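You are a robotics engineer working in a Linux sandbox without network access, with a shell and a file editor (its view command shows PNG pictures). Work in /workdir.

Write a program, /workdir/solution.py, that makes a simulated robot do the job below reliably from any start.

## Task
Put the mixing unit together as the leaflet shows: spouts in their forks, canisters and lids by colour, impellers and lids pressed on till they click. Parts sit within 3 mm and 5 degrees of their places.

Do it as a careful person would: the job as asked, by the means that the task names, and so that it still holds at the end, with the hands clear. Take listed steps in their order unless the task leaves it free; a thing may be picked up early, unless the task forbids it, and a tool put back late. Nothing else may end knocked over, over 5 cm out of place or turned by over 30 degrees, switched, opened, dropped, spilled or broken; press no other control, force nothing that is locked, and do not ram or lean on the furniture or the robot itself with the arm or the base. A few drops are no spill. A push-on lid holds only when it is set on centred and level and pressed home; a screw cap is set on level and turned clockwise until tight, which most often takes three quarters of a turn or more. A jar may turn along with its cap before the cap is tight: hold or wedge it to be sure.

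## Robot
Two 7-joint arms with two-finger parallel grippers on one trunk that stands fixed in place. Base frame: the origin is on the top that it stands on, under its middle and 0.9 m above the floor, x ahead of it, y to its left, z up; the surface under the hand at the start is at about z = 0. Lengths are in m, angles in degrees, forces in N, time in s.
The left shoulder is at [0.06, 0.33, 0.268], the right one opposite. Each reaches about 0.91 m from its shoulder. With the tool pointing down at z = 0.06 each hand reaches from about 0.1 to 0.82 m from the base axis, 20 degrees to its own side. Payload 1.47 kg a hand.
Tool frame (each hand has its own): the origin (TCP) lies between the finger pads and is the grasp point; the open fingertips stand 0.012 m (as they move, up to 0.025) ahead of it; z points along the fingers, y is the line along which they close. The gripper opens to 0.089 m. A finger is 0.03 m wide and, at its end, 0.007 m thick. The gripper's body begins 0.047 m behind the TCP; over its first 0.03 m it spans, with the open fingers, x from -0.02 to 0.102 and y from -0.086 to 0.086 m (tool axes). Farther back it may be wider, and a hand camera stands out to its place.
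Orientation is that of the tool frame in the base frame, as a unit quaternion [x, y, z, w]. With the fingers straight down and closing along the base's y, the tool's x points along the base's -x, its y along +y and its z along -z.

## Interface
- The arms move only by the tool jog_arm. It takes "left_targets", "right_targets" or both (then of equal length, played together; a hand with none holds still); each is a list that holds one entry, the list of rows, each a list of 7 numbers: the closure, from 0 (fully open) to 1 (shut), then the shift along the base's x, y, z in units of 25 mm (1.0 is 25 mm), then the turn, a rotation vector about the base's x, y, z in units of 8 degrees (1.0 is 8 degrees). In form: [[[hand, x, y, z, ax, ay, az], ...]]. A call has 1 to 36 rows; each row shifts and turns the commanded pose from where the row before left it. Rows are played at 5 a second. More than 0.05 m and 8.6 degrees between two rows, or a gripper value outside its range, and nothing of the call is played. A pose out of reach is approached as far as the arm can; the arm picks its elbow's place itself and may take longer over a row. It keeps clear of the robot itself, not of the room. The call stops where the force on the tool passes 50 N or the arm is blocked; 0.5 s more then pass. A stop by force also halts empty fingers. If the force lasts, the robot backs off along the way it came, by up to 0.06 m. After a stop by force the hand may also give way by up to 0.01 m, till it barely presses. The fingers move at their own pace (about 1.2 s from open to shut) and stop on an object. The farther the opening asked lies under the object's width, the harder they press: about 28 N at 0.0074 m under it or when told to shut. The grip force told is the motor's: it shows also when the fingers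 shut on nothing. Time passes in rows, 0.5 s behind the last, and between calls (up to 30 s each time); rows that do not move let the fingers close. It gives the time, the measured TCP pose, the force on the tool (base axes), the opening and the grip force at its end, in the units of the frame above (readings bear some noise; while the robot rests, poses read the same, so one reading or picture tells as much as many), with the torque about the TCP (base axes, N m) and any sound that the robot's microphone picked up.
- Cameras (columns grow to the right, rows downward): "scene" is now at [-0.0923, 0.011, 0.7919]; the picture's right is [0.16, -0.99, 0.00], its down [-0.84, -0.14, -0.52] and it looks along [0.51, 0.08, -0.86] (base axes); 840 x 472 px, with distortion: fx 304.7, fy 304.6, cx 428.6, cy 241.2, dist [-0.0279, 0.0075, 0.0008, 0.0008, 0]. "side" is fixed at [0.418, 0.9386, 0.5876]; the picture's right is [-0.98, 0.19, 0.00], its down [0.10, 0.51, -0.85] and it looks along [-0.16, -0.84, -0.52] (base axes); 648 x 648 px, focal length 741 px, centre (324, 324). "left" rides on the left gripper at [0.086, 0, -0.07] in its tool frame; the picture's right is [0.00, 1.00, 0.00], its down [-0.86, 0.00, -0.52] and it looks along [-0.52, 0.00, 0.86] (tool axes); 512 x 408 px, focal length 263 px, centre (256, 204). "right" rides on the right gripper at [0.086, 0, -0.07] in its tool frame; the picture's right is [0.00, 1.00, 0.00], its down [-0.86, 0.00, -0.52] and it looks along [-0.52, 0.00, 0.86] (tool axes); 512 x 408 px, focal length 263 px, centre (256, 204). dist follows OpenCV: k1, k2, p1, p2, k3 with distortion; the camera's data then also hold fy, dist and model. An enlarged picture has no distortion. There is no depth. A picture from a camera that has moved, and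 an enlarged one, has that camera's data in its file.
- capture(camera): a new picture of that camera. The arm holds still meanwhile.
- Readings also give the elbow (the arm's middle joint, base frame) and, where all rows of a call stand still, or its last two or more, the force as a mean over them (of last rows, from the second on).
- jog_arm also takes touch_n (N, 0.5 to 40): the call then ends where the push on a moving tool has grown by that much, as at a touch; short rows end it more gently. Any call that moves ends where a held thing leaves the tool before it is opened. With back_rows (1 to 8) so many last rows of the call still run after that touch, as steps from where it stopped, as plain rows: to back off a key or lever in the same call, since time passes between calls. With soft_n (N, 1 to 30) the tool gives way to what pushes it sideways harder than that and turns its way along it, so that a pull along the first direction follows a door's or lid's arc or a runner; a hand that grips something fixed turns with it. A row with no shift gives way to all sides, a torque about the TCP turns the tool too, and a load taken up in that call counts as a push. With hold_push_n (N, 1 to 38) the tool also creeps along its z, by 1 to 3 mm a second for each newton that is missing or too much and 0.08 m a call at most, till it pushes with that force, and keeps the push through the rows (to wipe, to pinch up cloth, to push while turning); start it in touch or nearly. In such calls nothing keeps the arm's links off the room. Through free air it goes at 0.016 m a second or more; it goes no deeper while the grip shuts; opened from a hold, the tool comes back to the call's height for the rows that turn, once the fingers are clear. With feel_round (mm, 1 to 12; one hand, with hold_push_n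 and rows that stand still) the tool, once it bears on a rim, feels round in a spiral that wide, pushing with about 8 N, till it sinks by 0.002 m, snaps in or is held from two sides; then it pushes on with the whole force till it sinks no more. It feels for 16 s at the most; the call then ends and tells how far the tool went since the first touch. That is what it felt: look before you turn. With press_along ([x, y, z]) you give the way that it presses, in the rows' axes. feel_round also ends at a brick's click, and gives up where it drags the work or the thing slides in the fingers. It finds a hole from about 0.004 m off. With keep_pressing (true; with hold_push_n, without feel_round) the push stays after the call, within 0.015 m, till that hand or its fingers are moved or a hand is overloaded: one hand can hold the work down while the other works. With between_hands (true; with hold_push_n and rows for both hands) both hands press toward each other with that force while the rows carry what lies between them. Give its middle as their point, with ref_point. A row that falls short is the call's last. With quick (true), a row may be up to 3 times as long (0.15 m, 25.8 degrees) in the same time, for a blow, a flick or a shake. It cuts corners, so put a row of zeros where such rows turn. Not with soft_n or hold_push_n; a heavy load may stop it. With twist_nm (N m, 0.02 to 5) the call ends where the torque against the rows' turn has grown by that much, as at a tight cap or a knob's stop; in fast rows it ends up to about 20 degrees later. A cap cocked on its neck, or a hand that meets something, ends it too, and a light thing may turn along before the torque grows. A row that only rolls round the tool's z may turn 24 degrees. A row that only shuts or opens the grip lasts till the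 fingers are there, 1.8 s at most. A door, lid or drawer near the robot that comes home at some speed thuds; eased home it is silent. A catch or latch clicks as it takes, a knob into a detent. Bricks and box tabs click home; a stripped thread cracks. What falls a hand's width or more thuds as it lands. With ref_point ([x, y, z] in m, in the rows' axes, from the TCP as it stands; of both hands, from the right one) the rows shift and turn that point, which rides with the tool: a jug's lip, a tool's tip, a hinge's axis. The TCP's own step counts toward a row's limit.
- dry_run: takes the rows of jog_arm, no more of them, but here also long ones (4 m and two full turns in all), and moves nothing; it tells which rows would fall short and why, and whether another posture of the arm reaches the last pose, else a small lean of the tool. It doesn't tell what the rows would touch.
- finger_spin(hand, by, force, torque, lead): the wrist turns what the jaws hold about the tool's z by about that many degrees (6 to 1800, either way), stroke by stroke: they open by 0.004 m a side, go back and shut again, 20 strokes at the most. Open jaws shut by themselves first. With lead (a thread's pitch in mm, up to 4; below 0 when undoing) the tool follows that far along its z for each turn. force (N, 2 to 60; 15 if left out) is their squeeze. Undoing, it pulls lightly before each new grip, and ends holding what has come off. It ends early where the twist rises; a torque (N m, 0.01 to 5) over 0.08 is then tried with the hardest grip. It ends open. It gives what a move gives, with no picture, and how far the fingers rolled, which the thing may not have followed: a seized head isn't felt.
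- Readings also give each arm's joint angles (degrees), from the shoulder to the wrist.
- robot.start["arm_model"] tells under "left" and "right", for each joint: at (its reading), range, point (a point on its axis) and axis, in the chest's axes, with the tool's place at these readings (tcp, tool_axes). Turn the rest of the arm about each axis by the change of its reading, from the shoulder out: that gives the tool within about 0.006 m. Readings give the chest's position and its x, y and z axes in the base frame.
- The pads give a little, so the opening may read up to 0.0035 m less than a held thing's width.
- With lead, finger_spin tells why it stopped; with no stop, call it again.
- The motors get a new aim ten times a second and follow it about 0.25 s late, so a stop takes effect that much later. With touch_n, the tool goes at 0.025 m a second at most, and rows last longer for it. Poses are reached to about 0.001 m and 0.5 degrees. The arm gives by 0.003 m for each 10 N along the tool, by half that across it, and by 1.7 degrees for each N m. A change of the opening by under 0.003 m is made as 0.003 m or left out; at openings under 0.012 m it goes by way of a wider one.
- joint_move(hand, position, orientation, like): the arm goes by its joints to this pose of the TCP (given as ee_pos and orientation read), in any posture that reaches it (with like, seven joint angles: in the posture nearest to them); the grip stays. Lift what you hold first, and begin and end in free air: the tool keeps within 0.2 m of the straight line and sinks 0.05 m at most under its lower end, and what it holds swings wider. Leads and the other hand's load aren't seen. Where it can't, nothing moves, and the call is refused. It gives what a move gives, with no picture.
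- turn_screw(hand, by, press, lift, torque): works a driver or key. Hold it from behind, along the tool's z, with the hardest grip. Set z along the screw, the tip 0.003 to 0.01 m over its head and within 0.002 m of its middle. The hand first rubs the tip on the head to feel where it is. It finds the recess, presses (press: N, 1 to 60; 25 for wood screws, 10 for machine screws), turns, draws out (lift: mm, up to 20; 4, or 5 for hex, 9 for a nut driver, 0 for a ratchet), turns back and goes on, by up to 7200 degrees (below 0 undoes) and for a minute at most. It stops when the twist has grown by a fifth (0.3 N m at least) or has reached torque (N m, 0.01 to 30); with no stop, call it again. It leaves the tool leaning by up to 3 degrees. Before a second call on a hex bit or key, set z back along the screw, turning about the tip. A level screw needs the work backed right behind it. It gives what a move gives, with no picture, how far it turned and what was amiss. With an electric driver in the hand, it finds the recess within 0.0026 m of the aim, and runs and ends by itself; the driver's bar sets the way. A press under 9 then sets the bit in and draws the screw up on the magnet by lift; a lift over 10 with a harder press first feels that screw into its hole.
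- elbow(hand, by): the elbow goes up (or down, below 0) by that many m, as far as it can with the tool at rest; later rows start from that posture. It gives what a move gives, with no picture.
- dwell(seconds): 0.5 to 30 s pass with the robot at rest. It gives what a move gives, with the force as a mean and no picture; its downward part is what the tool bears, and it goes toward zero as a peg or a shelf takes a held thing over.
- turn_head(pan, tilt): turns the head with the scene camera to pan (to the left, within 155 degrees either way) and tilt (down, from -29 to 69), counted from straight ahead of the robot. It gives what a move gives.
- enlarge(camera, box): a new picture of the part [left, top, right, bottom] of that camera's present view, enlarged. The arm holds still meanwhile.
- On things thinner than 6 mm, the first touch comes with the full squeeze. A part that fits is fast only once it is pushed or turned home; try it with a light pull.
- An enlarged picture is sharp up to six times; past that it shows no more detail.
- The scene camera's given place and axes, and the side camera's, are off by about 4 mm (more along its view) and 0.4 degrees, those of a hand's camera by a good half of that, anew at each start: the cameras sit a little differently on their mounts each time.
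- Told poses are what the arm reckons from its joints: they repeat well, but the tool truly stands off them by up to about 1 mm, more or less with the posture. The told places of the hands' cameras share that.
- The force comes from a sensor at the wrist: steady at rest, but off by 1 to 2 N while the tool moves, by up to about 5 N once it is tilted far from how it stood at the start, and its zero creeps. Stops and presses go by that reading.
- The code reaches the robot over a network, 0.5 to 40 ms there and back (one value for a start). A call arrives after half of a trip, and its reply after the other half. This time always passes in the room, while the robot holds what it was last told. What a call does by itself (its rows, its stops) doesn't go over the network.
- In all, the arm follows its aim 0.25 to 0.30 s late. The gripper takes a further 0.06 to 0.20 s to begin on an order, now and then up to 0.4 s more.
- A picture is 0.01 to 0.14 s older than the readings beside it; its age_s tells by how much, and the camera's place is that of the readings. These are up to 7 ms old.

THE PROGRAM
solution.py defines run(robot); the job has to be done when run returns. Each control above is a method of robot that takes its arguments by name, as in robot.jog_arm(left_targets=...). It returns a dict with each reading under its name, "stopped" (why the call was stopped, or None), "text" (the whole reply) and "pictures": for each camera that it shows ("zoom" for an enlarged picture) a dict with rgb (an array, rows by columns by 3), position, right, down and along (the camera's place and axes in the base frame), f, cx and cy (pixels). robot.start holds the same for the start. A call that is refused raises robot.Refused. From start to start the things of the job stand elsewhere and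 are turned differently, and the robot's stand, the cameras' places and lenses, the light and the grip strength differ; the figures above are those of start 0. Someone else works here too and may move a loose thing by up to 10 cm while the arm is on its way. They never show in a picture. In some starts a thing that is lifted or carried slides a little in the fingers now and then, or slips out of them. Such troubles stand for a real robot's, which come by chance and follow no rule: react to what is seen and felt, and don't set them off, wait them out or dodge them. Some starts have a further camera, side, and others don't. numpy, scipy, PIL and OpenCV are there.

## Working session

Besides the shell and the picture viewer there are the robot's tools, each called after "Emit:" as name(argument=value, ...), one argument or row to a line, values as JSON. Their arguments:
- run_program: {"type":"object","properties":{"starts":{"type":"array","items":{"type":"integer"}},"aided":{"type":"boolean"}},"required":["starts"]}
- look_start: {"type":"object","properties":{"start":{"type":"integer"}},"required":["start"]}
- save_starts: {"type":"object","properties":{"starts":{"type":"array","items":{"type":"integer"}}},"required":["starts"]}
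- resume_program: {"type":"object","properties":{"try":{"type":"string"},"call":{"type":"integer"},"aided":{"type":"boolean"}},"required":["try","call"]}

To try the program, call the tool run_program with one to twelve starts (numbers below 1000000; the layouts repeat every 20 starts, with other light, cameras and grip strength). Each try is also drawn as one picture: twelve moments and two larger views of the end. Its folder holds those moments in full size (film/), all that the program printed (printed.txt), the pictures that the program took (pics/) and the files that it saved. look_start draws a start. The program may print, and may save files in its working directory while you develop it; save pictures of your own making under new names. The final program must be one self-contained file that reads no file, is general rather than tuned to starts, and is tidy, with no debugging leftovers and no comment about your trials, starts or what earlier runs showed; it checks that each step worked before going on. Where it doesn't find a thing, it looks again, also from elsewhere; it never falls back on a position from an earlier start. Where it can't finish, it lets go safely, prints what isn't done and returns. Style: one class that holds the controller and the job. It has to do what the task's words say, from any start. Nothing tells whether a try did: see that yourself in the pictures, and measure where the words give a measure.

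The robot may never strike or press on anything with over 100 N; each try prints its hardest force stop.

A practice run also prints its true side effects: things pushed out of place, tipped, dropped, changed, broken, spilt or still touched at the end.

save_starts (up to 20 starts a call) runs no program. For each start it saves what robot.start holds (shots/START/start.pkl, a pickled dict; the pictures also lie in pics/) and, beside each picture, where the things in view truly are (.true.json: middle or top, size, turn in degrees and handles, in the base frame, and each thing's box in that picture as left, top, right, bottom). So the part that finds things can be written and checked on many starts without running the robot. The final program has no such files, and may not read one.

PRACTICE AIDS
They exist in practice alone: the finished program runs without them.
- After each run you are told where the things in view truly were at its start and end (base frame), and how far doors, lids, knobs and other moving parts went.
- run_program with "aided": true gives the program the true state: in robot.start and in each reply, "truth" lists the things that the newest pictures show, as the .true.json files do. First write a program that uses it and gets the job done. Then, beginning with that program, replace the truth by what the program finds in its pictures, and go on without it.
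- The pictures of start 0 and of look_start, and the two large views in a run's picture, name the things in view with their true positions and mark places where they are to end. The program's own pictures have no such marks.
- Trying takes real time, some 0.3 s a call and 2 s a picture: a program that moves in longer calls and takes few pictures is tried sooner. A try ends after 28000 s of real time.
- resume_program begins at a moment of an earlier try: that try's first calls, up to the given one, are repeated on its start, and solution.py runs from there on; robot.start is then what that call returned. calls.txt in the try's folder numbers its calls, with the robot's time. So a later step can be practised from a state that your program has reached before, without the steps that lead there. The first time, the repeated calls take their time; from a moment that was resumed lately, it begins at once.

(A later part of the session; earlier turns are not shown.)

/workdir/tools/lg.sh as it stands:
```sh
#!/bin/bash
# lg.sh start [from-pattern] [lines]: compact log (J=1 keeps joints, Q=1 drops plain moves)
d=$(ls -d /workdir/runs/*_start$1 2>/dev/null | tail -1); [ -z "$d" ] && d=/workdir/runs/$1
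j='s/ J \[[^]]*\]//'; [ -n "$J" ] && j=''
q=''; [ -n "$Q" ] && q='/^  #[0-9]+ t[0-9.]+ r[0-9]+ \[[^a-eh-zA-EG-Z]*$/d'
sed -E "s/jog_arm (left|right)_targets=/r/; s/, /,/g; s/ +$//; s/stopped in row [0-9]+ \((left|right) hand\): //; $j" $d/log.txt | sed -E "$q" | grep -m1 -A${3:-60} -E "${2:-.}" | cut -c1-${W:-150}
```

Emit:
run_program(
  starts=[60,61,63,64,66,67,70,72,74,75,77,79],
)

```text
start 60: the program ran to its end; ended at 513 s after 354 calls; force stops 0; side effects: none; picture: runs/022_start60/film.png
truly, at the start (base frame, m): mixer chassis middle [0.222, 0.113, 0.063], turned 101.0 degrees; mixer drip pan middle [0.195, 0.36, 0.014], turned -90.0 degrees; blue whipper chamber middle [0.204, -0.08, 0.025], turned -90.0 degrees; white mixer funnel middle [0.293, -0.075, 0.023], turned -90.0 degrees; black steam cover middle [0.38, -0.075, 0.012], turned -90.0 degrees; green tea canister middle [0.306, 0.367, 0.039], turned 82.0 degrees; blue whipper chamber middle [0.204, -0.165, 0.025], turned -90.0 degrees; white mixer funnel middle [0.293, -0.162, 0.023], turned -90.0 degrees; black steam cover middle [0.38, -0.162, 0.012], turned -90.0 degrees; brown coffee canister middle [0.331, 0.293, 0.039], turned -90.0 degrees; red impeller middle [0.212, -0.255, 0.015], turned -45.0 degrees; green canister lid middle [0.36, -0.25, 0.012], turned -90.0 degrees; red impeller middle [0.265, -0.247, 0.015], turned -90.0 degrees; brown canister lid middle [0.317, 0.456, 0.012], turned 77.0 degrees; mixing unit leaflet middle [0.555, -0.18, 0.133], turned -90.0 degrees; yellow draining tray middle [0.28, -0.16, 0.006], turned -90.0 degrees
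truly, at the end (base frame, m): mixer chassis middle [0.222, 0.112, 0.063], turned 100.0 degrees; mixer drip pan middle [0.308, 0.128, 0.018], turned -80.0 degrees; blue whipper chamber middle [0.252, 0.169, 0.061], turned 101.0 degrees; white mixer funnel middle [0.232, 0.165, 0.093], turned 175.0 degrees; black steam cover middle [0.233, 0.165, 0.114], turned -79.0 degrees; green tea canister middle [0.192, 0.056, 0.151], turned 100.0 degrees; blue whipper chamber middle [0.27, 0.07, 0.061], turned 100.0 degrees; white mixer funnel middle [0.249, 0.066, 0.093], turned -80.0 degrees; black steam cover middle [0.25, 0.066, 0.114], turned -80.0 degrees; brown coffee canister middle [0.174, 0.154, 0.151], turned 100.0 degrees; red impeller middle [0.248, 0.066, 0.059], turned -65.0 degrees; green canister lid middle [0.168, 0.052, 0.188], turned -80.0 degrees; red impeller middle [0.231, 0.164, 0.059], turned -3.0 degrees; brown canister lid middle [0.15, 0.15, 0.188], turned 100.0 degrees; chai jug middle [0.25, 0.691, 0.05], turned 90.0 degrees; sugar cube middle [0.243, 0.836, 0.01], turned 90.0 degrees
coffee lid: the fingers did not close on it

start 61: the program ran to its end; ended at 622 s after 412 calls; force stops 0; side effects: none; picture: runs/022_start61/film.png
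truly, at the start (base frame, m): mixer chassis middle [0.32, 0.06, 0.063], turned -90.0 degrees; mixer drip pan middle [0.245, 0.31, 0.014], turned -90.0 degrees; blue whipper chamber middle [0.254, -0.13, 0.025], turned -90.0 degrees; white mixer funnel middle [0.343, -0.125, 0.023], turned -90.0 degrees; black steam cover middle [0.429, -0.112, 0.012], turned -27.0 degrees; green tea canister middle [0.381, 0.33, 0.039], turned -90.0 degrees; blue whipper chamber middle [0.231, -0.196, 0.025], turned 85.0 degrees; white mixer funnel middle [0.334, -0.22, 0.023], turned -2.0 degrees; black steam cover middle [0.43, -0.212, 0.012], turned -90.0 degrees; brown coffee canister middle [0.381, 0.243, 0.039], turned -90.0 degrees; red impeller middle [0.199, -0.3, 0.015], turned -113.0 degrees; green canister lid middle [0.41, -0.3, 0.012], turned -90.0 degrees; red impeller middle [0.319, -0.312, 0.015], turned 11.0 degrees; brown canister lid middle [0.366, 0.423, 0.012], turned 117.0 degrees; mixing unit leaflet middle [0.605, -0.23, 0.133], turned -90.0 degrees; samosa middle [0.57, 0.115, 0.032], turned 90.0 degrees
truly, at the end (base frame, m): mixer chassis middle [0.32, 0.06, 0.063], turned -90.0 degrees; mixer drip pan middle [0.233, 0.06, 0.018], turned 90.0 degrees; blue whipper chamber middle [0.282, 0.11, 0.061], turned -90.0 degrees; white mixer funnel middle [0.303, 0.011, 0.093], turned 74.0 degrees; black steam cover middle [0.302, 0.011, 0.114], turned 103.0 degrees; green tea canister middle [0.36, 0.11, 0.151], turned -90.0 degrees; blue whipper chamber middle [0.282, 0.01, 0.061], turned -90.0 degrees; white mixer funnel middle [0.302, 0.11, 0.093], turned 108.0 degrees; black steam cover middle [0.302, 0.11, 0.114], turned 100.0 degrees; brown coffee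 canister middle [0.36, 0.01, 0.151], turned -90.0 degrees; red impeller middle [0.302, 0.01, 0.059], turned 67.0 degrees; green canister lid middle [0.386, 0.109, 0.194], turned 90.0 degrees; red impeller middle [0.302, 0.11, 0.059], turned -169.0 degrees; brown canister lid middle [0.366, 0.423, 0.012], turned 117.0 degrees; chai jug middle [0.3, 0.641, 0.05], turned 90.0 degrees; sugar cube middle [0.293, 0.786, 0.01], turned 90.0 degrees
tea lid: it slipped out of the fingers
tea lid: it does not go home
tea lid: it does not go home
tea lid: it does not go home
tea lid: it does not go home
tea lid: it does not go home
Not mounted: tea lid, coffee lid

start 63: the program ran to its end; ended at 589 s after 373 calls; force stops 0; side effects: none; picture: runs/022_start63/film.png
truly, at the start (base frame, m): mixer chassis middle [0.32, 0.21, 0.063], turned -90.0 degrees; mixer drip pan middle [0.258, 0.562, 0.014], turned -180.0 degrees; blue whipper chamber middle [0.254, 0.02, 0.025], turned -90.0 degrees; white mixer funnel middle [0.363, 0.041, 0.023], turned -50.0 degrees; black steam cover middle [0.452, 0.019, 0.013], turned -39.0 degrees; green tea canister middle [0.381, 0.48, 0.039], turned -90.0 degrees; blue whipper chamber middle [0.254, -0.065, 0.025], turned -90.0 degrees; white mixer funnel middle [0.343, -0.062, 0.023], turned -90.0 degrees; black steam cover middle [0.43, -0.062, 0.012], turned -90.0 degrees; brown coffee canister middle [0.381, 0.393, 0.039], turned -90.0 degrees; red impeller middle [0.207, -0.164, 0.015], turned -89.0 degrees; green canister lid middle [0.41, -0.15, 0.012], turned -90.0 degrees; red impeller middle [0.316, -0.131, 0.015], turned -130.0 degrees; brown canister lid middle [0.412, 0.578, 0.012], turned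 100.0 degrees; mixing unit leaflet middle [0.605, -0.08, 0.133], turned -90.0 degrees; yellow draining tray middle [0.33, -0.06, 0.006], turned -90.0 degrees
truly, at the end (base frame, m): mixer chassis middle [0.32, 0.21, 0.063], turned -90.0 degrees; mixer drip pan middle [0.233, 0.21, 0.018], turned 90.0 degrees; blue whipper chamber middle [0.282, 0.159, 0.061], turned -90.0 degrees; white mixer funnel middle [0.303, 0.159, 0.093], turned -160.0 degrees; black steam cover middle [0.303, 0.159, 0.114], turned 147.0 degrees; green tea canister middle [0.36, 0.26, 0.151], turned -90.0 degrees; blue whipper chamber middle [0.281, 0.26, 0.061], turned -90.0 degrees; white mixer funnel middle [0.302, 0.26, 0.093], turned 100.0 degrees; black steam cover middle [0.302, 0.259, 0.114], turned 91.0 degrees; brown coffee canister middle [0.36, 0.16, 0.151], turned -90.0 degrees; red impeller middle [0.302, 0.16, 0.059], turned 112.0 degrees; green canister lid middle [0.385, 0.26, 0.188], turned -90.0 degrees; red impeller middle [0.302, 0.26, 0.059], turned 74.0 degrees; brown canister lid middle [0.384, 0.16, 0.188], turned -90.0 degrees; chai jug middle [0.3, 0.791, 0.05], turned 90.0 degrees; yellow canister tray middle [0.33, 0.481, 0.006], turned -90.0 degrees
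tea chamber: the fingers are in its way
tea chamber: something is in its way

start 64: the program ran to its end; ended at 605 s after 367 calls; force stops 0; side effects: none; picture: runs/022_start64/film.png
truly, at the start (base frame, m): mixer chassis middle [0.27, 0.11, 0.063], turned -90.0 degrees; mixer drip pan middle [0.195, 0.36, 0.014], turned -90.0 degrees; blue whipper chamber middle [0.202, -0.075, 0.025], turned 170.0 degrees; white mixer funnel middle [0.293, -0.075, 0.023], turned -90.0 degrees; black steam cover middle [0.38, -0.075, 0.012], turned -90.0 degrees; green tea canister middle [0.335, 0.378, 0.039], turned 106.0 degrees; blue whipper chamber middle [0.204, -0.165, 0.025], turned -90.0 degrees; white mixer funnel middle [0.293, -0.162, 0.023], turned -90.0 degrees; black steam cover middle [0.38, -0.162, 0.012], turned -90.0 degrees; brown coffee canister middle [0.331, 0.293, 0.039], turned -90.0 degrees; red impeller middle [0.19, -0.247, 0.015], turned -90.0 degrees; green canister lid middle [0.36, -0.25, 0.012], turned -90.0 degrees; red impeller middle [0.265, -0.247, 0.015], turned -90.0 degrees; brown canister lid middle [0.355, 0.467, 0.012], turned -90.0 degrees; mixing unit leaflet middle [0.555, -0.18, 0.133], turned -90.0 degrees; samosa middle [0.52, 0.165, 0.032], turned 90.0 degrees
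truly, at the end (base frame, m): mixer chassis middle [0.27, 0.11, 0.063], turned -90.0 degrees; mixer drip pan middle [0.182, 0.11, 0.018], turned 90.0 degrees; blue whipper chamber middle [0.232, 0.061, 0.061], turned -90.0 degrees; white mixer funnel middle [0.253, 0.06, 0.093], turned 70.0 degrees; black steam cover middle [0.253, 0.06, 0.114], turned 20.0 degrees; green tea canister middle [0.309, 0.16, 0.151], turned -90.0 degrees; blue whipper chamber middle [0.232, 0.161, 0.061], turned -91.0 degrees; white mixer funnel middle [0.253, 0.161, 0.093], turned 18.0 degrees; black steam cover middle [0.253, 0.162, 0.114], turned 69.0 degrees; brown coffee canister middle [0.31, 0.059, 0.151], turned -90.0 degrees; red impeller middle [0.252, 0.06, 0.059], turned 90.0 degrees; green canister lid middle [0.333, 0.16, 0.188], turned 90.0 degrees; red impeller middle [0.252, 0.16, 0.059], turned 180.0 degrees; brown canister lid middle [0.334, 0.059, 0.188], turned 90.0 degrees; chai jug middle [0.25, 0.691, 0.05], turned 90.0 degrees; sugar cube middle [0.243, 0.836, 0.01], turned 90.0 degrees
pan: stopped in row 1 (left hand): the held thing left the tool; the commanded pose is now the measured one

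start 66: the program ran to its end; ended at 643 s after 392 calls; force stops 0; side effects: none; picture: runs/022_start66/film.png
truly, at the start (base frame, m): mixer chassis middle [0.27, 0.06, 0.063], turned -90.0 degrees; mixer drip pan middle [0.196, 0.374, 0.014], turned -70.0 degrees; blue whipper chamber middle [0.15, -0.117, 0.025], turned -125.0 degrees; white mixer funnel middle [0.293, -0.125, 0.023], turned -90.0 degrees; black steam cover middle [0.368, -0.137, 0.012], turned -91.0 degrees; green tea canister middle [0.331, 0.33, 0.039], turned -90.0 degrees; blue whipper chamber middle [0.182, -0.217, 0.025], turned -68.0 degrees; white mixer funnel middle [0.293, -0.212, 0.023], turned -90.0 degrees; black steam cover middle [0.38, -0.212, 0.012], turned -90.0 degrees; brown coffee canister middle [0.331, 0.243, 0.039], turned -90.0 degrees; red impeller middle [0.205, -0.307, 0.015], turned -173.0 degrees; green canister lid middle [0.341, -0.3, 0.012], turned -3.0 degrees; red impeller middle [0.265, -0.297, 0.015], turned -90.0 degrees; brown canister lid middle [0.355, 0.417, 0.012], turned -90.0 degrees; samosa middle [0.52, 0.115, 0.032], turned 90.0 degrees; snack plate middle [0.55, 0.115, 0.011], turned -180.0 degrees
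truly, at the end (base frame, m): mixer chassis middle [0.27, 0.06, 0.063], turned -90.0 degrees; mixer drip pan middle [0.183, 0.061, 0.018], turned 90.0 degrees; blue whipper chamber middle [0.231, 0.011, 0.061], turned -90.0 degrees; white mixer funnel middle [0.253, 0.11, 0.093], turned 70.0 degrees; black steam cover middle [0.253, 0.11, 0.114], turned -51.0 degrees; green tea canister middle [0.311, 0.11, 0.151], turned -90.0 degrees; blue whipper chamber middle [0.231, 0.111, 0.061], turned -90.0 degrees; white mixer funnel middle [0.252, 0.011, 0.093], turned 19.0 degrees; black steam cover middle [0.252, 0.011, 0.114], turned 65.0 degrees; brown coffee canister middle [0.31, 0.01, 0.151], turned -90.0 degrees; red impeller middle [0.252, 0.01, 0.059], turned -3.0 degrees; green canister lid middle [0.335, 0.11, 0.188], turned 90.0 degrees; red impeller middle [0.252, 0.11, 0.059], turned -160.0 degrees; brown canister lid middle [0.335, 0.01, 0.188], turned 90.0 degrees; chai jug middle [0.25, 0.641, 0.05], turned 90.0 degrees; sugar cube middle [0.243, 0.786, 0.01], turned 90.0 degrees

start 67: the program ran to its end; ended at 560 s after 355 calls; force stops 0; side effects: none; picture: runs/022_start67/film.png
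truly, at the start (base frame, m): mixer chassis middle [0.27, 0.11, 0.063], turned -90.0 degrees; mixer drip pan middle [0.197, 0.404, 0.014], turned -85.0 degrees; blue whipper chamber middle [0.204, -0.08, 0.025], turned -90.0 degrees; white mixer funnel middle [0.293, -0.075, 0.023], turned -90.0 degrees; black steam cover middle [0.392, -0.059, 0.012], turned 166.0 degrees; green tea canister middle [0.33, 0.38, 0.039], turned -90.0 degrees; blue whipper chamber middle [0.204, -0.165, 0.025], turned -90.0 degrees; white mixer funnel middle [0.293, -0.162, 0.023], turned -90.0 degrees; black steam cover middle [0.38, -0.162, 0.012], turned -90.0 degrees; brown coffee canister middle [0.331, 0.293, 0.039], turned -90.0 degrees; red impeller middle [0.151, -0.254, 0.015], turned -95.0 degrees; green canister lid middle [0.36, -0.25, 0.012], turned -90.0 degrees; red impeller middle [0.265, -0.247, 0.015], turned -90.0 degrees; brown canister lid middle [0.326, 0.467, 0.012], turned -165.0 degrees; mixing unit leaflet middle [0.555, -0.18, 0.133], turned -90.0 degrees; samosa middle [0.52, 0.165, 0.032], turned 90.0 degrees
truly, at the end (base frame, m): mixer chassis middle [0.27, 0.11, 0.063], turned -90.0 degrees; mixer drip pan middle [0.182, 0.111, 0.018], turned 90.0 degrees; blue whipper chamber middle [0.231, 0.06, 0.061], turned -90.0 degrees; white mixer funnel middle [0.253, 0.059, 0.093], turned 71.0 degrees; black steam cover middle [0.253, 0.06, 0.114], turned -64.0 degrees; green tea canister middle [0.31, 0.161, 0.151], turned -90.0 degrees; blue whipper chamber middle [0.232, 0.16, 0.061], turned -90.0 degrees; white mixer funnel middle [0.253, 0.159, 0.093], turned 100.0 degrees; black steam cover middle [0.253, 0.16, 0.114], turned 19.0 degrees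; brown coffee canister middle [0.31, 0.06, 0.151], turned -90.0 degrees; red impeller middle [0.252, 0.06, 0.059], turned 65.0 degrees; green canister lid middle [0.335, 0.16, 0.188], turned 90.0 degrees; red impeller middle [0.252, 0.16, 0.059], turned 180.0 degrees; brown canister lid middle [0.335, 0.06, 0.188], turned -90.0 degrees; chai jug middle [0.25, 0.691, 0.05], turned 90.0 degrees; sugar cube middle [0.243, 0.836, 0.01], turned 90.0 degrees
tea canister: it is not where it was

start 70: the program ran to its end; ended at 549 s after 347 calls; force stops 0; side effects: none; picture: runs/022_start70/film.png
truly, at the start (base frame, m): mixer chassis middle [0.27, 0.16, 0.063], turned -90.0 degrees; mixer drip pan middle [0.195, 0.41, 0.014], turned -90.0 degrees; blue whipper chamber middle [0.162, -0.032, 0.025], turned -107.0 degrees; white mixer funnel middle [0.293, -0.025, 0.023], turned -90.0 degrees; black steam cover middle [0.393, -0.007, 0.012], turned 135.0 degrees; green tea canister middle [0.33, 0.43, 0.039], turned -90.0 degrees; blue whipper chamber middle [0.204, -0.115, 0.025], turned -90.0 degrees; white mixer funnel middle [0.293, -0.112, 0.023], turned -90.0 degrees; black steam cover middle [0.399, -0.115, 0.012], turned 74.0 degrees; brown coffee canister middle [0.331, 0.343, 0.039], turned -90.0 degrees; red impeller middle [0.176, -0.183, 0.015], turned -138.0 degrees; green canister lid middle [0.36, -0.2, 0.012], turned -90.0 degrees; red impeller middle [0.25, -0.199, 0.015], turned -99.0 degrees; brown canister lid middle [0.247, 0.525, 0.012], turned -91.0 degrees; samosa middle [0.52, 0.215, 0.032], turned 90.0 degrees; mixing unit leaflet middle [0.555, -0.13, 0.133], turned -90.0 degrees
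truly, at the end (base frame, m): mixer chassis middle [0.27, 0.16, 0.063], turned -90.0 degrees; mixer drip pan middle [0.182, 0.159, 0.018], turned 90.0 degrees; blue whipper chamber middle [0.231, 0.11, 0.061], turned -90.0 degrees; white mixer funnel middle [0.252, 0.11, 0.093], turned 70.0 degrees; black steam cover middle [0.253, 0.11, 0.114], turned -85.0 degrees; green tea canister middle [0.31, 0.21, 0.151], turned -90.0 degrees; blue whipper chamber middle [0.231, 0.21, 0.061], turned -90.0 degrees; white mixer funnel middle [0.252, 0.21, 0.093], turned 100.0 degrees; black steam cover middle [0.252, 0.21, 0.114], turned -117.0 degrees; brown coffee canister middle [0.31, 0.111, 0.151], turned -90.0 degrees; red impeller middle [0.252, 0.11, 0.059], turned 52.0 degrees; green canister lid middle [0.335, 0.21, 0.188], turned 90.0 degrees; red impeller middle [0.252, 0.21, 0.059], turned 100.0 degrees; brown canister lid middle [0.335, 0.111, 0.188], turned 90.0 degrees; chai jug middle [0.25, 0.741, 0.05], turned 90.0 degrees; chai glass middle [0.476, 0.676, 0.048], turned 90.0 degrees

start 72: the program ran to its end; ended at 530 s after 326 calls; force stops 0; side effects: none; picture: runs/022_start72/film.png
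truly, at the start (base frame, m): mixer chassis middle [0.27, 0.11, 0.063], turned -90.0 degrees; mixer drip pan middle [0.195, 0.36, 0.014], turned -90.0 degrees; blue whipper chamber middle [0.198, -0.063, 0.025], turned -176.0 degrees; white mixer funnel middle [0.293, -0.075, 0.023], turned -90.0 degrees; black steam cover middle [0.38, -0.075, 0.012], turned -90.0 degrees; green tea canister middle [0.33, 0.38, 0.039], turned -90.0 degrees; blue whipper chamber middle [0.204, -0.165, 0.025], turned -90.0 degrees; white mixer funnel middle [0.293, -0.162, 0.023], turned -90.0 degrees; black steam cover middle [0.38, -0.162, 0.012], turned -90.0 degrees; brown coffee canister middle [0.331, 0.293, 0.039], turned -90.0 degrees; red impeller middle [0.216, -0.272, 0.015], turned -19.0 degrees; green canister lid middle [0.346, -0.246, 0.012], turned 117.0 degrees; red impeller middle [0.265, -0.247, 0.015], turned -90.0 degrees; brown canister lid middle [0.339, 0.484, 0.012], turned -96.0 degrees; mixing unit leaflet middle [0.555, -0.18, 0.133], turned -90.0 degrees; yellow draining tray middle [0.28, -0.16, 0.006], turned -90.0 degrees
truly, at the end (base frame, m): mixer chassis middle [0.27, 0.11, 0.063], turned -90.0 degrees; mixer drip pan middle [0.182, 0.109, 0.018], turned 90.0 degrees; blue whipper chamber middle [0.231, 0.161, 0.061], turned -90.0 degrees; white mixer funnel middle [0.252, 0.161, 0.093], turned 70.0 degrees; black steam cover middle [0.252, 0.161, 0.114], turned 19.0 degrees; green tea canister middle [0.31, 0.16, 0.151], turned -90.0 degrees; blue whipper chamber middle [0.232, 0.061, 0.061], turned -90.0 degrees; white mixer funnel middle [0.252, 0.061, 0.093], turned 90.0 degrees; black steam cover middle [0.253, 0.061, 0.114], turned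 50.0 degrees; brown coffee canister middle [0.31, 0.06, 0.151], turned -90.0 degrees; red impeller middle [0.252, 0.06, 0.059], turned 141.0 degrees; green canister lid middle [0.334, 0.16, 0.188], turned -90.0 degrees; red impeller middle [0.252, 0.16, 0.059], turned 87.0 degrees; brown canister lid middle [0.335, 0.06, 0.188], turned 90.0 degrees; chai jug middle [0.25, 0.691, 0.05], turned 90.0 degrees; sugar cube middle [0.243, 0.836, 0.01], turned 90.0 degrees

start 74: the program ran to its end; ended at 704 s after 435 calls; force stops 0; side effects: none; picture: runs/022_start74/film.png
truly, at the start (base frame, m): mixer chassis middle [0.32, 0.06, 0.063], turned -90.0 degrees; mixer drip pan middle [0.245, 0.31, 0.014], turned -90.0 degrees; blue whipper chamber middle [0.208, -0.111, 0.025], turned -137.0 degrees; white mixer funnel middle [0.353, -0.121, 0.023], turned 81.0 degrees; black steam cover middle [0.439, -0.108, 0.012], turned -173.0 degrees; green tea canister middle [0.381, 0.33, 0.039], turned -90.0 degrees; blue whipper chamber middle [0.208, -0.223, 0.025], turned -174.0 degrees; white mixer funnel middle [0.343, -0.212, 0.023], turned -90.0 degrees; black steam cover middle [0.43, -0.212, 0.012], turned -90.0 degrees; brown coffee canister middle [0.366, 0.229, 0.039], turned -87.0 degrees; red impeller middle [0.221, -0.313, 0.015], turned 84.0 degrees; green canister lid middle [0.41, -0.3, 0.012], turned -90.0 degrees; red impeller middle [0.315, -0.297, 0.015], turned -90.0 degrees; brown canister lid middle [0.405, 0.417, 0.012], turned -90.0 degrees; mixing unit leaflet middle [0.605, -0.23, 0.133], turned -90.0 degrees; yellow draining tray middle [0.33, -0.21, 0.006], turned -90.0 degrees
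truly, at the end (base frame, m): mixer chassis middle [0.32, 0.06, 0.063], turned -90.0 degrees; mixer drip pan middle [0.232, 0.06, 0.018], turned 90.0 degrees; blue whipper chamber middle [0.282, 0.11, 0.061], turned -90.0 degrees; white mixer funnel middle [0.302, 0.01, 0.093], turned -135.0 degrees; black steam cover middle [0.303, 0.11, 0.114], turned -44.0 degrees; green tea canister middle [0.36, 0.11, 0.151], turned -90.0 degrees; blue whipper chamber middle [0.281, 0.01, 0.061], turned -91.0 degrees; white mixer funnel middle [0.303, 0.11, 0.093], turned 19.0 degrees; black steam cover middle [0.302, 0.01, 0.114], turned 89.0 degrees; brown coffee canister middle [0.36, 0.01, 0.151], turned -90.0 degrees; red impeller middle [0.302, 0.01, 0.059], turned -107.0 degrees; green canister lid middle [0.384, 0.11, 0.188], turned 90.0 degrees; red impeller middle [0.302, 0.11, 0.059], turned 90.0 degrees; brown canister lid middle [0.405, 0.035, 0.194], turned 126.0 degrees; chai jug middle [0.3, 0.641, 0.05], turned 90.0 degrees; sugar cube middle [0.293, 0.786, 0.01], turned 90.0 degrees
tea chamber: the arm fell short
tea chamber: the fingers did not close on it
coffee lid: it slipped out of the fingers
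coffee lid: it is not to be seen
coffee lid: something is in the fingers' way
coffee lid: it is not where it was
coffee lid: it is not where it was
coffee lid: it is not where it was
Not mounted: coffee lid

start 75: the program ran to its end; ended at 539 s after 347 calls; force stops 0; side effects: none; picture: runs/022_start75/film.png
truly, at the start (base frame, m): mixer chassis middle [0.32, 0.06, 0.063], turned -90.0 degrees; mixer drip pan middle [0.245, 0.31, 0.014], turned -90.0 degrees; blue whipper chamber middle [0.254, -0.13, 0.025], turned -90.0 degrees; white mixer funnel middle [0.343, -0.125, 0.023], turned -90.0 degrees; black steam cover middle [0.43, -0.125, 0.012], turned -90.0 degrees; green tea canister middle [0.381, 0.33, 0.039], turned -90.0 degrees; blue whipper chamber middle [0.254, -0.215, 0.025], turned -90.0 degrees; white mixer funnel middle [0.347, -0.219, 0.023], turned 106.0 degrees; black steam cover middle [0.43, -0.212, 0.012], turned -90.0 degrees; brown coffee canister middle [0.379, 0.24, 0.039], turned 69.0 degrees; red impeller middle [0.258, -0.318, 0.015], turned -79.0 degrees; green canister lid middle [0.41, -0.3, 0.012], turned -90.0 degrees; red impeller middle [0.315, -0.297, 0.015], turned -90.0 degrees; brown canister lid middle [0.405, 0.417, 0.012], turned -90.0 degrees; yellow draining tray middle [0.33, -0.21, 0.006], turned -90.0 degrees; mixing unit leaflet middle [0.605, -0.23, 0.133], turned -90.0 degrees
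truly, at the end (base frame, m): mixer chassis middle [0.32, 0.06, 0.063], turned -90.0 degrees; mixer drip pan middle [0.232, 0.06, 0.018], turned 90.0 degrees; blue whipper chamber middle [0.281, 0.011, 0.061], turned -90.0 degrees; white mixer funnel middle [0.301, 0.011, 0.093], turned 71.0 degrees; black steam cover middle [0.303, 0.112, 0.114], turned 70.0 degrees; green tea canister middle [0.359, 0.11, 0.151], turned -90.0 degrees; blue whipper chamber middle [0.281, 0.111, 0.061], turned -90.0 degrees; white mixer funnel middle [0.302, 0.111, 0.093], turned -160.0 degrees; black steam cover middle [0.301, 0.011, 0.114], turned 91.0 degrees; brown coffee canister middle [0.36, 0.01, 0.151], turned -90.0 degrees; red impeller middle [0.302, 0.01, 0.059], turned 41.0 degrees; green canister lid middle [0.384, 0.11, 0.188], turned 90.0 degrees; red impeller middle [0.302, 0.11, 0.059], turned 89.0 degrees; brown canister lid middle [0.384, 0.009, 0.188], turned 90.0 degrees; chai jug middle [0.3, 0.641, 0.05], turned 90.0 degrees; sugar cube middle [0.293, 0.786, 0.01], turned 90.0 degrees
tea lid: the fingers did not close on it

start 77: the program ran to its end; ended at 528 s after 333 calls; force stops 0; side effects: none; picture: runs/022_start77/film.png
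truly, at the start (base frame, m): mixer chassis middle [0.32, 0.11, 0.063], turned -90.0 degrees; mixer drip pan middle [0.245, 0.36, 0.014], turned -90.0 degrees; blue whipper chamber middle [0.254, -0.08, 0.025], turned -90.0 degrees; white mixer funnel middle [0.343, -0.075, 0.023], turned -90.0 degrees; black steam cover middle [0.43, -0.075, 0.012], turned -90.0 degrees; green tea canister middle [0.38, 0.38, 0.039], turned -90.0 degrees; blue whipper chamber middle [0.217, -0.183, 0.025], turned -96.0 degrees; white mixer funnel middle [0.343, -0.162, 0.023], turned -90.0 degrees; black steam cover middle [0.43, -0.162, 0.012], turned -90.0 degrees; brown coffee canister middle [0.381, 0.293, 0.039], turned -90.0 degrees; red impeller middle [0.24, -0.247, 0.015], turned -90.0 degrees; green canister lid middle [0.41, -0.25, 0.012], turned -90.0 degrees; red impeller middle [0.315, -0.247, 0.015], turned -90.0 degrees; brown canister lid middle [0.405, 0.467, 0.012], turned -90.0 degrees; yellow draining tray middle [0.33, -0.16, 0.006], turned -90.0 degrees; mixing unit leaflet middle [0.605, -0.18, 0.133], turned -90.0 degrees
truly, at the end (base frame, m): mixer chassis middle [0.32, 0.11, 0.063], turned -90.0 degrees; mixer drip pan middle [0.232, 0.11, 0.018], turned -90.0 degrees; blue whipper chamber middle [0.281, 0.159, 0.061], turned -90.0 degrees; white mixer funnel middle [0.302, 0.06, 0.093], turned -30.0 degrees; black steam cover middle [0.301, 0.159, 0.114], turned 71.0 degrees; green tea canister middle [0.36, 0.16, 0.151], turned -90.0 degrees; blue whipper chamber middle [0.281, 0.06, 0.061], turned -90.0 degrees; white mixer funnel middle [0.301, 0.159, 0.093], turned 90.0 degrees; black steam cover middle [0.303, 0.059, 0.114], turned 90.0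 degrees; brown coffee canister middle [0.36, 0.06, 0.151], turned -90.0 degrees; red impeller middle [0.302, 0.06, 0.059], turned -180.0 degrees; green canister lid middle [0.384, 0.16, 0.188], turned 90.0 degrees; red impeller middle [0.302, 0.16, 0.059], turned 90.0 degrees; brown canister lid middle [0.385, 0.06, 0.188], turned 90.0 degrees; chai jug middle [0.3, 0.691, 0.05], turned 90.0 degrees; sugar bowl middle [0.28, 0.85, 0.019], turned 90.0 degrees

start 79: the program ran to its end; ended at 131 s after 65 calls; force stops 0; side effects: none; picture: runs/022_start79/film.png
truly, at the start (base frame, m): mixer chassis middle [0.27, 0.06, 0.063], turned -90.0 degrees; mixer drip pan middle [0.185, 0.377, 0.014], turned -97.0 degrees; blue whipper chamber middle [0.194, -0.118, 0.025], turned -36.0 degrees; white mixer funnel middle [0.293, -0.125, 0.023], turned -90.0 degrees; black steam cover middle [0.393, -0.122, 0.012], turned 173.0 degrees; green tea canister middle [0.331, 0.33, 0.039], turned -90.0 degrees; blue whipper chamber middle [0.204, -0.215, 0.025], turned -90.0 degrees; white mixer funnel middle [0.293, -0.212, 0.023], turned -90.0 degrees; black steam cover middle [0.384, -0.229, 0.012], turned 84.0 degrees; brown coffee canister middle [0.331, 0.243, 0.039], turned -90.0 degrees; red impeller middle [0.15, -0.273, 0.015], turned 136.0 degrees; green canister lid middle [0.36, -0.3, 0.012], turned -90.0 degrees; red impeller middle [0.232, -0.306, 0.015], turned -66.0 degrees; brown canister lid middle [0.316, 0.431, 0.012], turned 81.0 degrees; mixing unit leaflet middle [0.555, -0.23, 0.133], turned -90.0 degrees; yellow draining tray middle [0.28, -0.21, 0.006], turned -90.0 degrees
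truly, at the end (base frame, m): mixer chassis middle [0.27, 0.06, 0.063], turned -90.0 degrees; mixer drip pan middle [0.182, 0.061, 0.018], turned -91.0 degrees; blue whipper chamber middle [0.194, -0.118, 0.025], turned -36.0 degrees; white mixer funnel middle [0.293, -0.125, 0.023], turned -90.0 degrees; black steam cover middle [0.393, -0.122, 0.012], turned 173.0 degrees; green tea canister middle [0.331, 0.33, 0.039], turned -90.0 degrees; blue whipper chamber middle [0.204, -0.215, 0.025], turned -90.0 degrees; white mixer funnel middle [0.293, -0.212, 0.023], turned -90.0 degrees; black steam cover middle [0.384, -0.229, 0.012], turned 84.0 degrees; brown coffee canister middle [0.331, 0.243, 0.039], turned -90.0 degrees; red impeller middle [0.15, -0.273, 0.015], turned 136.0 degrees; green canister lid middle [0.36, -0.3, 0.012], turned -90.0 degrees; red impeller middle [0.232, -0.306, 0.015], turned -66.0 degrees; brown canister lid middle [0.316, 0.431, 0.012], turned 81.0 degrees; chai jug middle [0.25, 0.641, 0.05], turned 90.0 degrees; teaspoon middle [0.36, 0.761, 0.002], turned 105.0 degrees
pan: the arm fell short
pan: the arm fell short
pan: the arm fell short
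pan: the arm fell short
pan: the arm fell short
pan: the arm fell short
Not mounted: pan, tea impeller, coffee impeller, tea chamber, coffee chamber, tea funnel, coffee funnel, tea cover, coffee cover, tea canister, coffee canister, tea lid, coffee lid
```

```bash
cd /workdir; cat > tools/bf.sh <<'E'
#!/bin/bash
# bf.sh start nth before after: log around the nth setback
/workdir/tools/lg.sh $1 . 100000 > /tmp/l.txt; n=$(grep -n '!!' /tmp/l.txt | sed -n ${2:-1}p | cut -d: -f1); echo "== $1"; sed -n "$((n-${3:-12})),$((n+${4:-0}))p" /tmp/l.txt
E
chmod +x tools/bf.sh; cd tools; ./bf.sh 61 1 22 32; ./bf.sh 74 3 12 3; W=260 J=1 ./bf.sh 79 1 14
```

```text
== 61
    height 0.3
 let_go  left
  #278 t446.6 r1 [385.0,9.9,180.0] F [0.0,0.3,0.0] g 0.0603
  #279 t447.5 r2 [384.5,10.9,223.6] F [-0.4,0.3,0.0] g 0.0603
  #280 pic 65 left f351
    reg coffee canister 0.83 d [-0.1 0.8 0.0 -0.0 0.0 -0.0]
MOUNT TEA LID left
 take tea lid left
 approach tea lid left
  #281 t454.6 r28 [250.0,658.9,300.2] F [0.2,0.0,0.0] g 0.0884
  #282 t455.7 r1 [249.9,-659.1,299.7] F [-0.7,-0.2,0.6] g 0.0655
  #284 t459.1 r14 [407.7,-299.2,102.7] F [-0.5,-0.3,0.6] g 0.0655
  #285 pic 66 right f524
    reg tea lid 0.96 d [2.0 -0.5 0.0 0.0 0.0 -0.5]
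    pick right (409.9,-299.4,32.5 h-0.1 t0.0) polar [ 0.35  5.   -5.14]
  #286 t463.0 r16 touch_n=5 [409.8,-299.6,33.0] F [-0.9,-0.3,0.6] g 0.0655
  #287 t464.6 r1 [409.7,-299.5,33.1] F [-0.8,-0.4,1.2] g 0.054
  #288 pic 67 right f399
    reg tea lid 0.79 d [-0.0 0.0 0.0 0.0 0.0 0.0]
  #290 t465.9 r3 [410.0,-299.8,103.7] F [-0.6,-0.3,0.4] g 0.054
 bring tea lid right
  #292 t469.8 r29 [450.4,-97.1,228.2] F [-0.6,-0.4,0.3] g 0.0189 the held thing left the tool {'heard': 'thud'}
 !! it slipped out of the fingers
 recover tea lid right
  #293 t470.8 r2 [450.0,-97.3,298.2] F [-0.7,0.0,0.3] g 0.0
 stocktake  right
 scan  right
  #294 t477.1 r23 [249.5,-658.5,300.3] F [-0.7,-0.1,0.7] g 0.0888
  #296 t482.7 r25 [453.7,63.5,328.7] F [0.0,-0.2,0.1] g 0.0884
  #297 pic 68 left f269
    reg chassis 0.64 d [-0.9 0.5 0.0 0.0 0.0 -0.1]
    reg coffee lid 0.71 d [1.2 1.0 0.0 0.0 0.0 0.1]
 scan  left
  #298 t489.1 r25 [249.5,659.2,299.9] F [-0.2,-0.2,-0.4] g 0.0884
  #300 t495.1 r27 [522.7,-54.1,425.8] F [-0.5,-0.3,0.3] g 0.0888
  #301 pic 69 right f269
    reg tea lid 0.08 d [5.4 3.3 0.0 0.0 0.0 -2.2]
    disc tea lid 0.89 (411.4,-110.3,4.0 h13.1 t0.0) 0.3s
MOUNT TEA LID right
 take tea lid right
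 approach tea lid right
  #302 t497.3 r1 [522.7,-54.2,425.8] F [-0.6,-0.1,0.5] g 0.0659
  #304 t500.1 r11 [387.6,-115.7,104.1] F [-0.5,-0.2,0.3] g 0.0659
  #305 pic 70 right f508
    reg tea lid 0.87 d [-2.0 0.2 -2.6 3.6 -0.9 0.1]
    pick right (399.8,-114.8,32.5 h12.5 t13.4) polar [  0.35  33.   -20.51]
  #306 t504.7 r16 touch_n=5 [399.3,-114.4,32.2] F [-0.3,-0.3,0.7] g 0.0659
  #307 t506.6 r1 [399.6,-114.7,32.4] F [-0.2,-0.1,0.8] g 0.0544
  #308 pic 71 right f372
    reg tea lid 0.68 d [-0.8 0.8 0.9 2.1 0.6 0.2]
  #310 t508.6 r3 [388.2,-121.1,101.1] F [-0.5,-0.2,0.3] g 0.0544
 bring tea lid right
  #312 t514.9 r28 [394.4,109.4,260.7] F [-0.6,-0.1,0.3] g 0.0544
  #313 pic 72 right f269
    reg tea lid 0.64 d [0.0 -0.0 0.0 -0.0 -0.0 0.0]
== 74
  #351 t575.8 r1 [251.2,659.0,299.8] F [-0.5,0.0,-0.1] g 0.0655
  #353 t579.4 r11 [405.2,415.9,102.9] F [-0.6,0.3,0.3] g 0.0655
  #354 pic 76 left f526
    reg coffee lid 0.90 d [-0.5 1.1 0.0 0.0 0.0 0.4]
    pick left (404.6,417.0,32.5 h-0.2 t0.0) polar [  0.36  14.17 -14.4 ]
  #355 t583.3 r16 touch_n=5 [404.1,417.3,33.6] F [-0.3,0.0,-0.1] g 0.0655
  #356 t585.3 r1 [404.2,417.3,33.7] F [-0.3,0.2,0.3] g 0.0539
  #357 pic 77 left f401
    reg coffee lid 0.75 d [0.2 0.1 0.0 0.0 0.0 -0.2]
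  #359 t587.4 r3 [404.1,416.5,103.1] F [-0.5,0.4,-0.2] g 0.0539
 bring coffee lid left
  #361 t593.5 r28 [387.3,13.7,258.2] F [-1.1,0.4,-0.1] g 0.0185 the held thing left the tool
 !! it slipped out of the fingers
 recover coffee lid left
 stocktake  left
 scan  left
== 79
  #53 pic 13 left f269
    reg pan 0.91 d [0.0 0.1 0.0 0.0 0.0 0.0]
    reg chassis 0.83 d [-0.0 0.3 0.0 0.0 0.0 0.1]
  #54 t116.2 r23 touch_n=6 [181.7,57.4,69.6] F [-0.8,0.4,0.0] g 0.0481 J [44,-24,32,172,78,18,-88]
  #55 pic 14 left f293
    reg pan 0.88 d [0.0 -0.1 -0.0 0.0 0.0 -0.0]
    reg chassis 0.57 d [0.4 0.2 0.0 0.0 0.0 -0.0]
 insert pan left
  #56 t117.8 r4 touch_n=4 [181.3,57.6,56.6] F [-0.7,0.2,0.0] g 0.0481 J [45,-18,31,171,87,14,-96]
  #57 t118.6 r1 [181.2,57.5,56.7] F [-0.6,0.3,0.0] g 0.0481 J [45,-18,31,171,87,15,-96]
    height 8.2
 let_go  left
  #58 t119.8 r1 [181.0,57.4,56.6] F [-1.7,-0.2,0.3] g 0.0508 J [45,-18,31,171,87,15,-96]
  #59 t120.6 r2 [181.4,62.3,67.4] F [-0.7,0.4,0.3] g 0.0511 J [48,-23,27,173,78,17,-88]  {'left hand out of reach,approached as far as the arm can': "row 1 (row 1: the arm would meet the robot's body; short by 0.011 m and 0.0 degrees)"}
 !! the arm fell short
```

```bash
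cd /workdir/tools; ./bf.sh 60 1 10; ./bf.sh 75 1 10;  ./bf.sh 63 1 16 12; ./bf.sh 64 1 10 12; ./bf.sh 67 1 4 14; W=250 ./bf.sh 74 1 5;  ./bf.sh 74 2 10
```

```text
== 60
  #312 t456.4 r1 [249.3,659.7,300.4] F [-0.3,-0.4,0.1] g 0.0657
  #314 t459.0 r10 [315.8,457.8,102.8] F [-0.5,-0.1,0.3] g 0.0657
  #315 pic 71 left f522
    reg coffee lid 0.89 d [-0.6 2.0 0.0 0.0 0.0 -0.3]
    pick left (317.2,455.4,32.5 h-13.3 t0.0) polar [  0.29  25.99 -39.28]
  #316 t462.7 r15 touch_n=5 [316.9,456.2,33.2] F [-0.2,-0.2,0.4] g 0.0657
  #317 t464.4 r1 [316.8,456.1,32.9] F [-0.3,-0.4,0.1] g 0.0
 let_go  left
  #318 t466.0 r1 [316.7,456.0,32.8] F [-0.1,-0.4,0.3] g 0.06
  #319 t466.8 r1 [317.1,455.5,77.5] F [-0.2,-0.3,0.1] g 0.06
 !! the fingers did not close on it
== 75
  #273 t423.7 r1 [250.2,-658.9,299.5] F [-0.5,-0.1,0.3] g 0.066
  #275 t427.2 r14 [409.0,-299.2,102.4] F [-0.5,-0.5,-0.2] g 0.066
  #276 pic 66 right f524
    reg tea lid 0.97 d [1.2 -0.5 0.0 0.0 0.0 0.3]
    pick right (410.3,-299.9,32.5 h-0.1 t0.0) polar [ 0.35  4.91 -5.02]
  #277 t431.1 r16 touch_n=5 [410.7,-299.6,32.9] F [-0.6,-0.2,0.4] g 0.066
  #278 t432.6 r1 [410.6,-299.6,32.9] F [-0.2,-0.4,0.2] g 0.0
 let_go  right
  #279 t434.6 r1 [410.7,-299.6,32.9] F [-0.4,-0.2,0.5] g 0.0596
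  #280 t435.3 r1 [410.2,-299.7,77.8] F [-0.1,-0.4,0.5] g 0.0596
 !! the fingers did not close on it
== 63
    pick left (274.7,-64.8,46.6 h0.2 t0.0) polar [  0.45 -61.46  61.64]
  #120 t203.6 r15 touch_n=5 [274.6,-64.7,46.2] F [0.6,0.2,-0.3] g 0.0593
  #121 t205.4 r1 [274.6,-65.3,46.6] F [0.5,0.6,-0.2] g 0.0467
  #122 pic 27 left f386
    reg tea chamber 0.77 d [0.6 0.4 0.0 0.0 0.0 0.3]
  #124 t207.5 r3 [274.6,-64.4,116.7] F [0.4,0.7,-0.5] g 0.0467
 bring tea chamber left
  #126 t210.6 r12 [303.1,260.2,181.9] F [0.8,0.6,-0.4] g 0.0467
  #127 pic 28 left f269
    reg tea chamber 0.82 d [0.0 -0.0 -0.0 -0.0 -0.0 0.0]
    reg chassis 0.75 d [0.2 -0.1 0.0 0.0 0.0 0.1]
  #128 t215.4 r16 touch_n=6 [302.6,260.1,103.4] F [0.5,0.5,-0.4] g 0.0467
  #129 pic 29 left f336
    reg tea chamber 0.68 d [0.1 -0.0 -0.0 -0.0 -0.0 0.0]
    reg chassis 0.33 d [1.2 0.2 0.0 0.0 0.0 0.3]
 insert tea chamber left
 !! the fingers are in its way
 recover tea chamber left
  #131 t218.8 r3 [302.7,260.2,173.8] F [0.5,0.5,-0.6] g 0.0467
MOUNT TEA CHAMBER left
 set_down tea chamber left
  #133 t225.9 r14 [274.0,444.8,117.4] F [0.2,0.6,-0.4] g 0.0467
  #134 pic 30 left f269
    reg tea chamber 0.60 d [0.0 -0.0 -0.0 -0.0 0.0 -0.0]
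  #135 t234.1 r28 touch_n=3 [274.3,442.7,46.2] F [0.7,0.1,0.6] g 0.0467 TOUCH
 let_go  left
  #136 t235.3 r1 [274.3,442.8,46.1] F [0.7,0.3,-0.3] g 0.0547
  #137 t236.1 r1 [273.7,441.7,91.5] F [0.6,0.6,-0.3] g 0.0547
 take tea chamber left
== 64
 take pan right
 approach pan right
  #40 t94.8 r24 [249.4,-659.4,300.0] F [-0.1,0.4,-0.4] g 0.0888
  #41 t96.2 r1 [250.5,659.1,299.2] F [-0.1,-0.3,0.0] g 0.0599
  #43 t100.2 r17 [195.6,403.6,102.0] F [-0.1,-0.1,0.1] g 0.0599
  #44 pic 11 left f434
    reg pan 0.73 d [-0.3 0.2 0.0 0.0 0.0 0.1]
    pick left (195.1,362.6,45.4 h90.2 t36.0) polar [ 0.22 52.89 37.33]
  #45 t104.7 r15 touch_n=5 [194.9,364.9,49.5] F [0.2,-0.9,2.1] g 0.0599 TOUCH
  #46 t106.8 r1 [195.7,367.7,52.2] F [-0.6,-0.2,1.1] g 0.0 the held thing left the tool
 !! the held thing left the tool; the commanded pose is now the measured one
 recover pan left
  #47 t107.8 r2 [195.7,408.9,108.9] F [0.0,0.2,-0.1] g 0.0
 stocktake  left
 scan  left
  #49 t113.5 r19 [405.4,115.1,329.0] F [-0.2,-0.2,-0.1] g 0.0888
  #50 pic 12 left f269
    reg chassis 0.67 d [0.1 0.7 0.0 0.0 0.0 0.1]
    reg pan 0.25 d [4.3 -2.9 0.3 -2.6 0.4 110.3]
    reg coffee chamber 0.76 d [-1.8 1.1 0.0 0.0 0.0 0.9]
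    reg coffee funnel 0.86 d [-0.9 -1.1 0.0 0.0 0.0 0.0]
    reg coffee cover 0.62 d [-0.7 -0.7 0.0 0.0 0.0 0.0]
    reg tea canister 0.62 d [-0.4 0.8 0.0 0.0 0.0 -0.1]
== 67
  #245 t404.3 r1 [249.6,659.0,300.5] F [0.2,-0.5,-0.3] g 0.064
  #247 t407.1 r11 [354.2,379.5,137.9] F [0.1,-0.1,-0.6] g 0.064
  #248 pic 56 left f386
    reg tea canister 0.04 d [-4.7 -1.4 0.0 0.0 0.0 1.2]
 !! it is not where it was
 recover tea canister left
  #249 t409.3 r2 [354.4,380.3,207.6] F [0.1,-0.1,-0.5] g 0.064
 stocktake  left
 scan  left
  #251 t412.9 r10 [405.9,114.8,329.1] F [0.0,-0.5,-0.3] g 0.0888
  #252 pic 57 left f269
    reg chassis 0.59 d [0.3 0.1 -0.0 0.0 0.0 0.0]
    reg tea canister 0.10 d [-0.9 -3.8 0.0 0.0 0.0 -0.2]
    reg coffee canister 0.57 d [1.0 -1.3 0.0 0.0 0.0 -0.4]
    reg coffee lid 0.38 d [1.6 -2.7 0.0 0.0 0.0 1.5]
    disc tea canister 0.75 (286.7,370.5,0.0 h178.9 t0.0) 0.8s
 scan  left
  #254 t418.8 r10 [437.5,394.0,273.5] F [0.4,-0.5,-0.5] g 0.0888
  #255 pic 58 left f269
== 74
 approach tea chamber right
  #123 t212.9 r24 [249.0,-659.5,299.2] F [0.6,-0.2,-0.1] g 0.0886
  #124 t214.2 r1 [249.7,659.4,299.6] F [-0.6,0.2,-0.1] g 0.0588
  #126 t222.1 r36 [315.4,-67.5,162.0] F [-0.7,0.2,0.2] g 0.0588
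  #127 t223.5 r5 [229.7,-121.5,149.3] F [-0.6,0.2,0.0] g 0.0588  {'left hand out of reach,approached as far as the arm can': 'row 4 (row 4: joint 1 at its end (1 is at the shoulder); short by 0.009 m and 1.0 degrees)'}
 !! the arm fell short
== 74
  #136 t244.9 r1 [264.6,-62.3,242.0] F [0.8,0.1,0.5] g 0.0584
  #138 t248.1 r13 [221.3,-125.1,116.5] F [0.6,0.3,0.4] g 0.0584
  #139 pic 28 right f450
    reg tea chamber 0.85 d [-1.3 -0.6 0.0 0.0 0.0 -0.7]
    pick right (222.8,-125.6,46.6 h132.2 t0.0) polar [ 0.26 51.46 80.72]
  #140 t252.7 r16 touch_n=5 [222.8,-125.8,46.7] F [0.6,0.2,0.2] g 0.0584
  #141 t254.2 r1 [222.9,-125.7,46.7] F [0.6,0.2,0.3] g 0.0095
 let_go  right
  #142 t255.8 r1 [222.9,-125.8,46.6] F [0.6,0.0,0.2] g 0.0525
  #143 t256.8 r2 [222.8,-126.4,92.5] F [0.9,0.2,0.3] g 0.0525
 !! the fingers did not close on it
```

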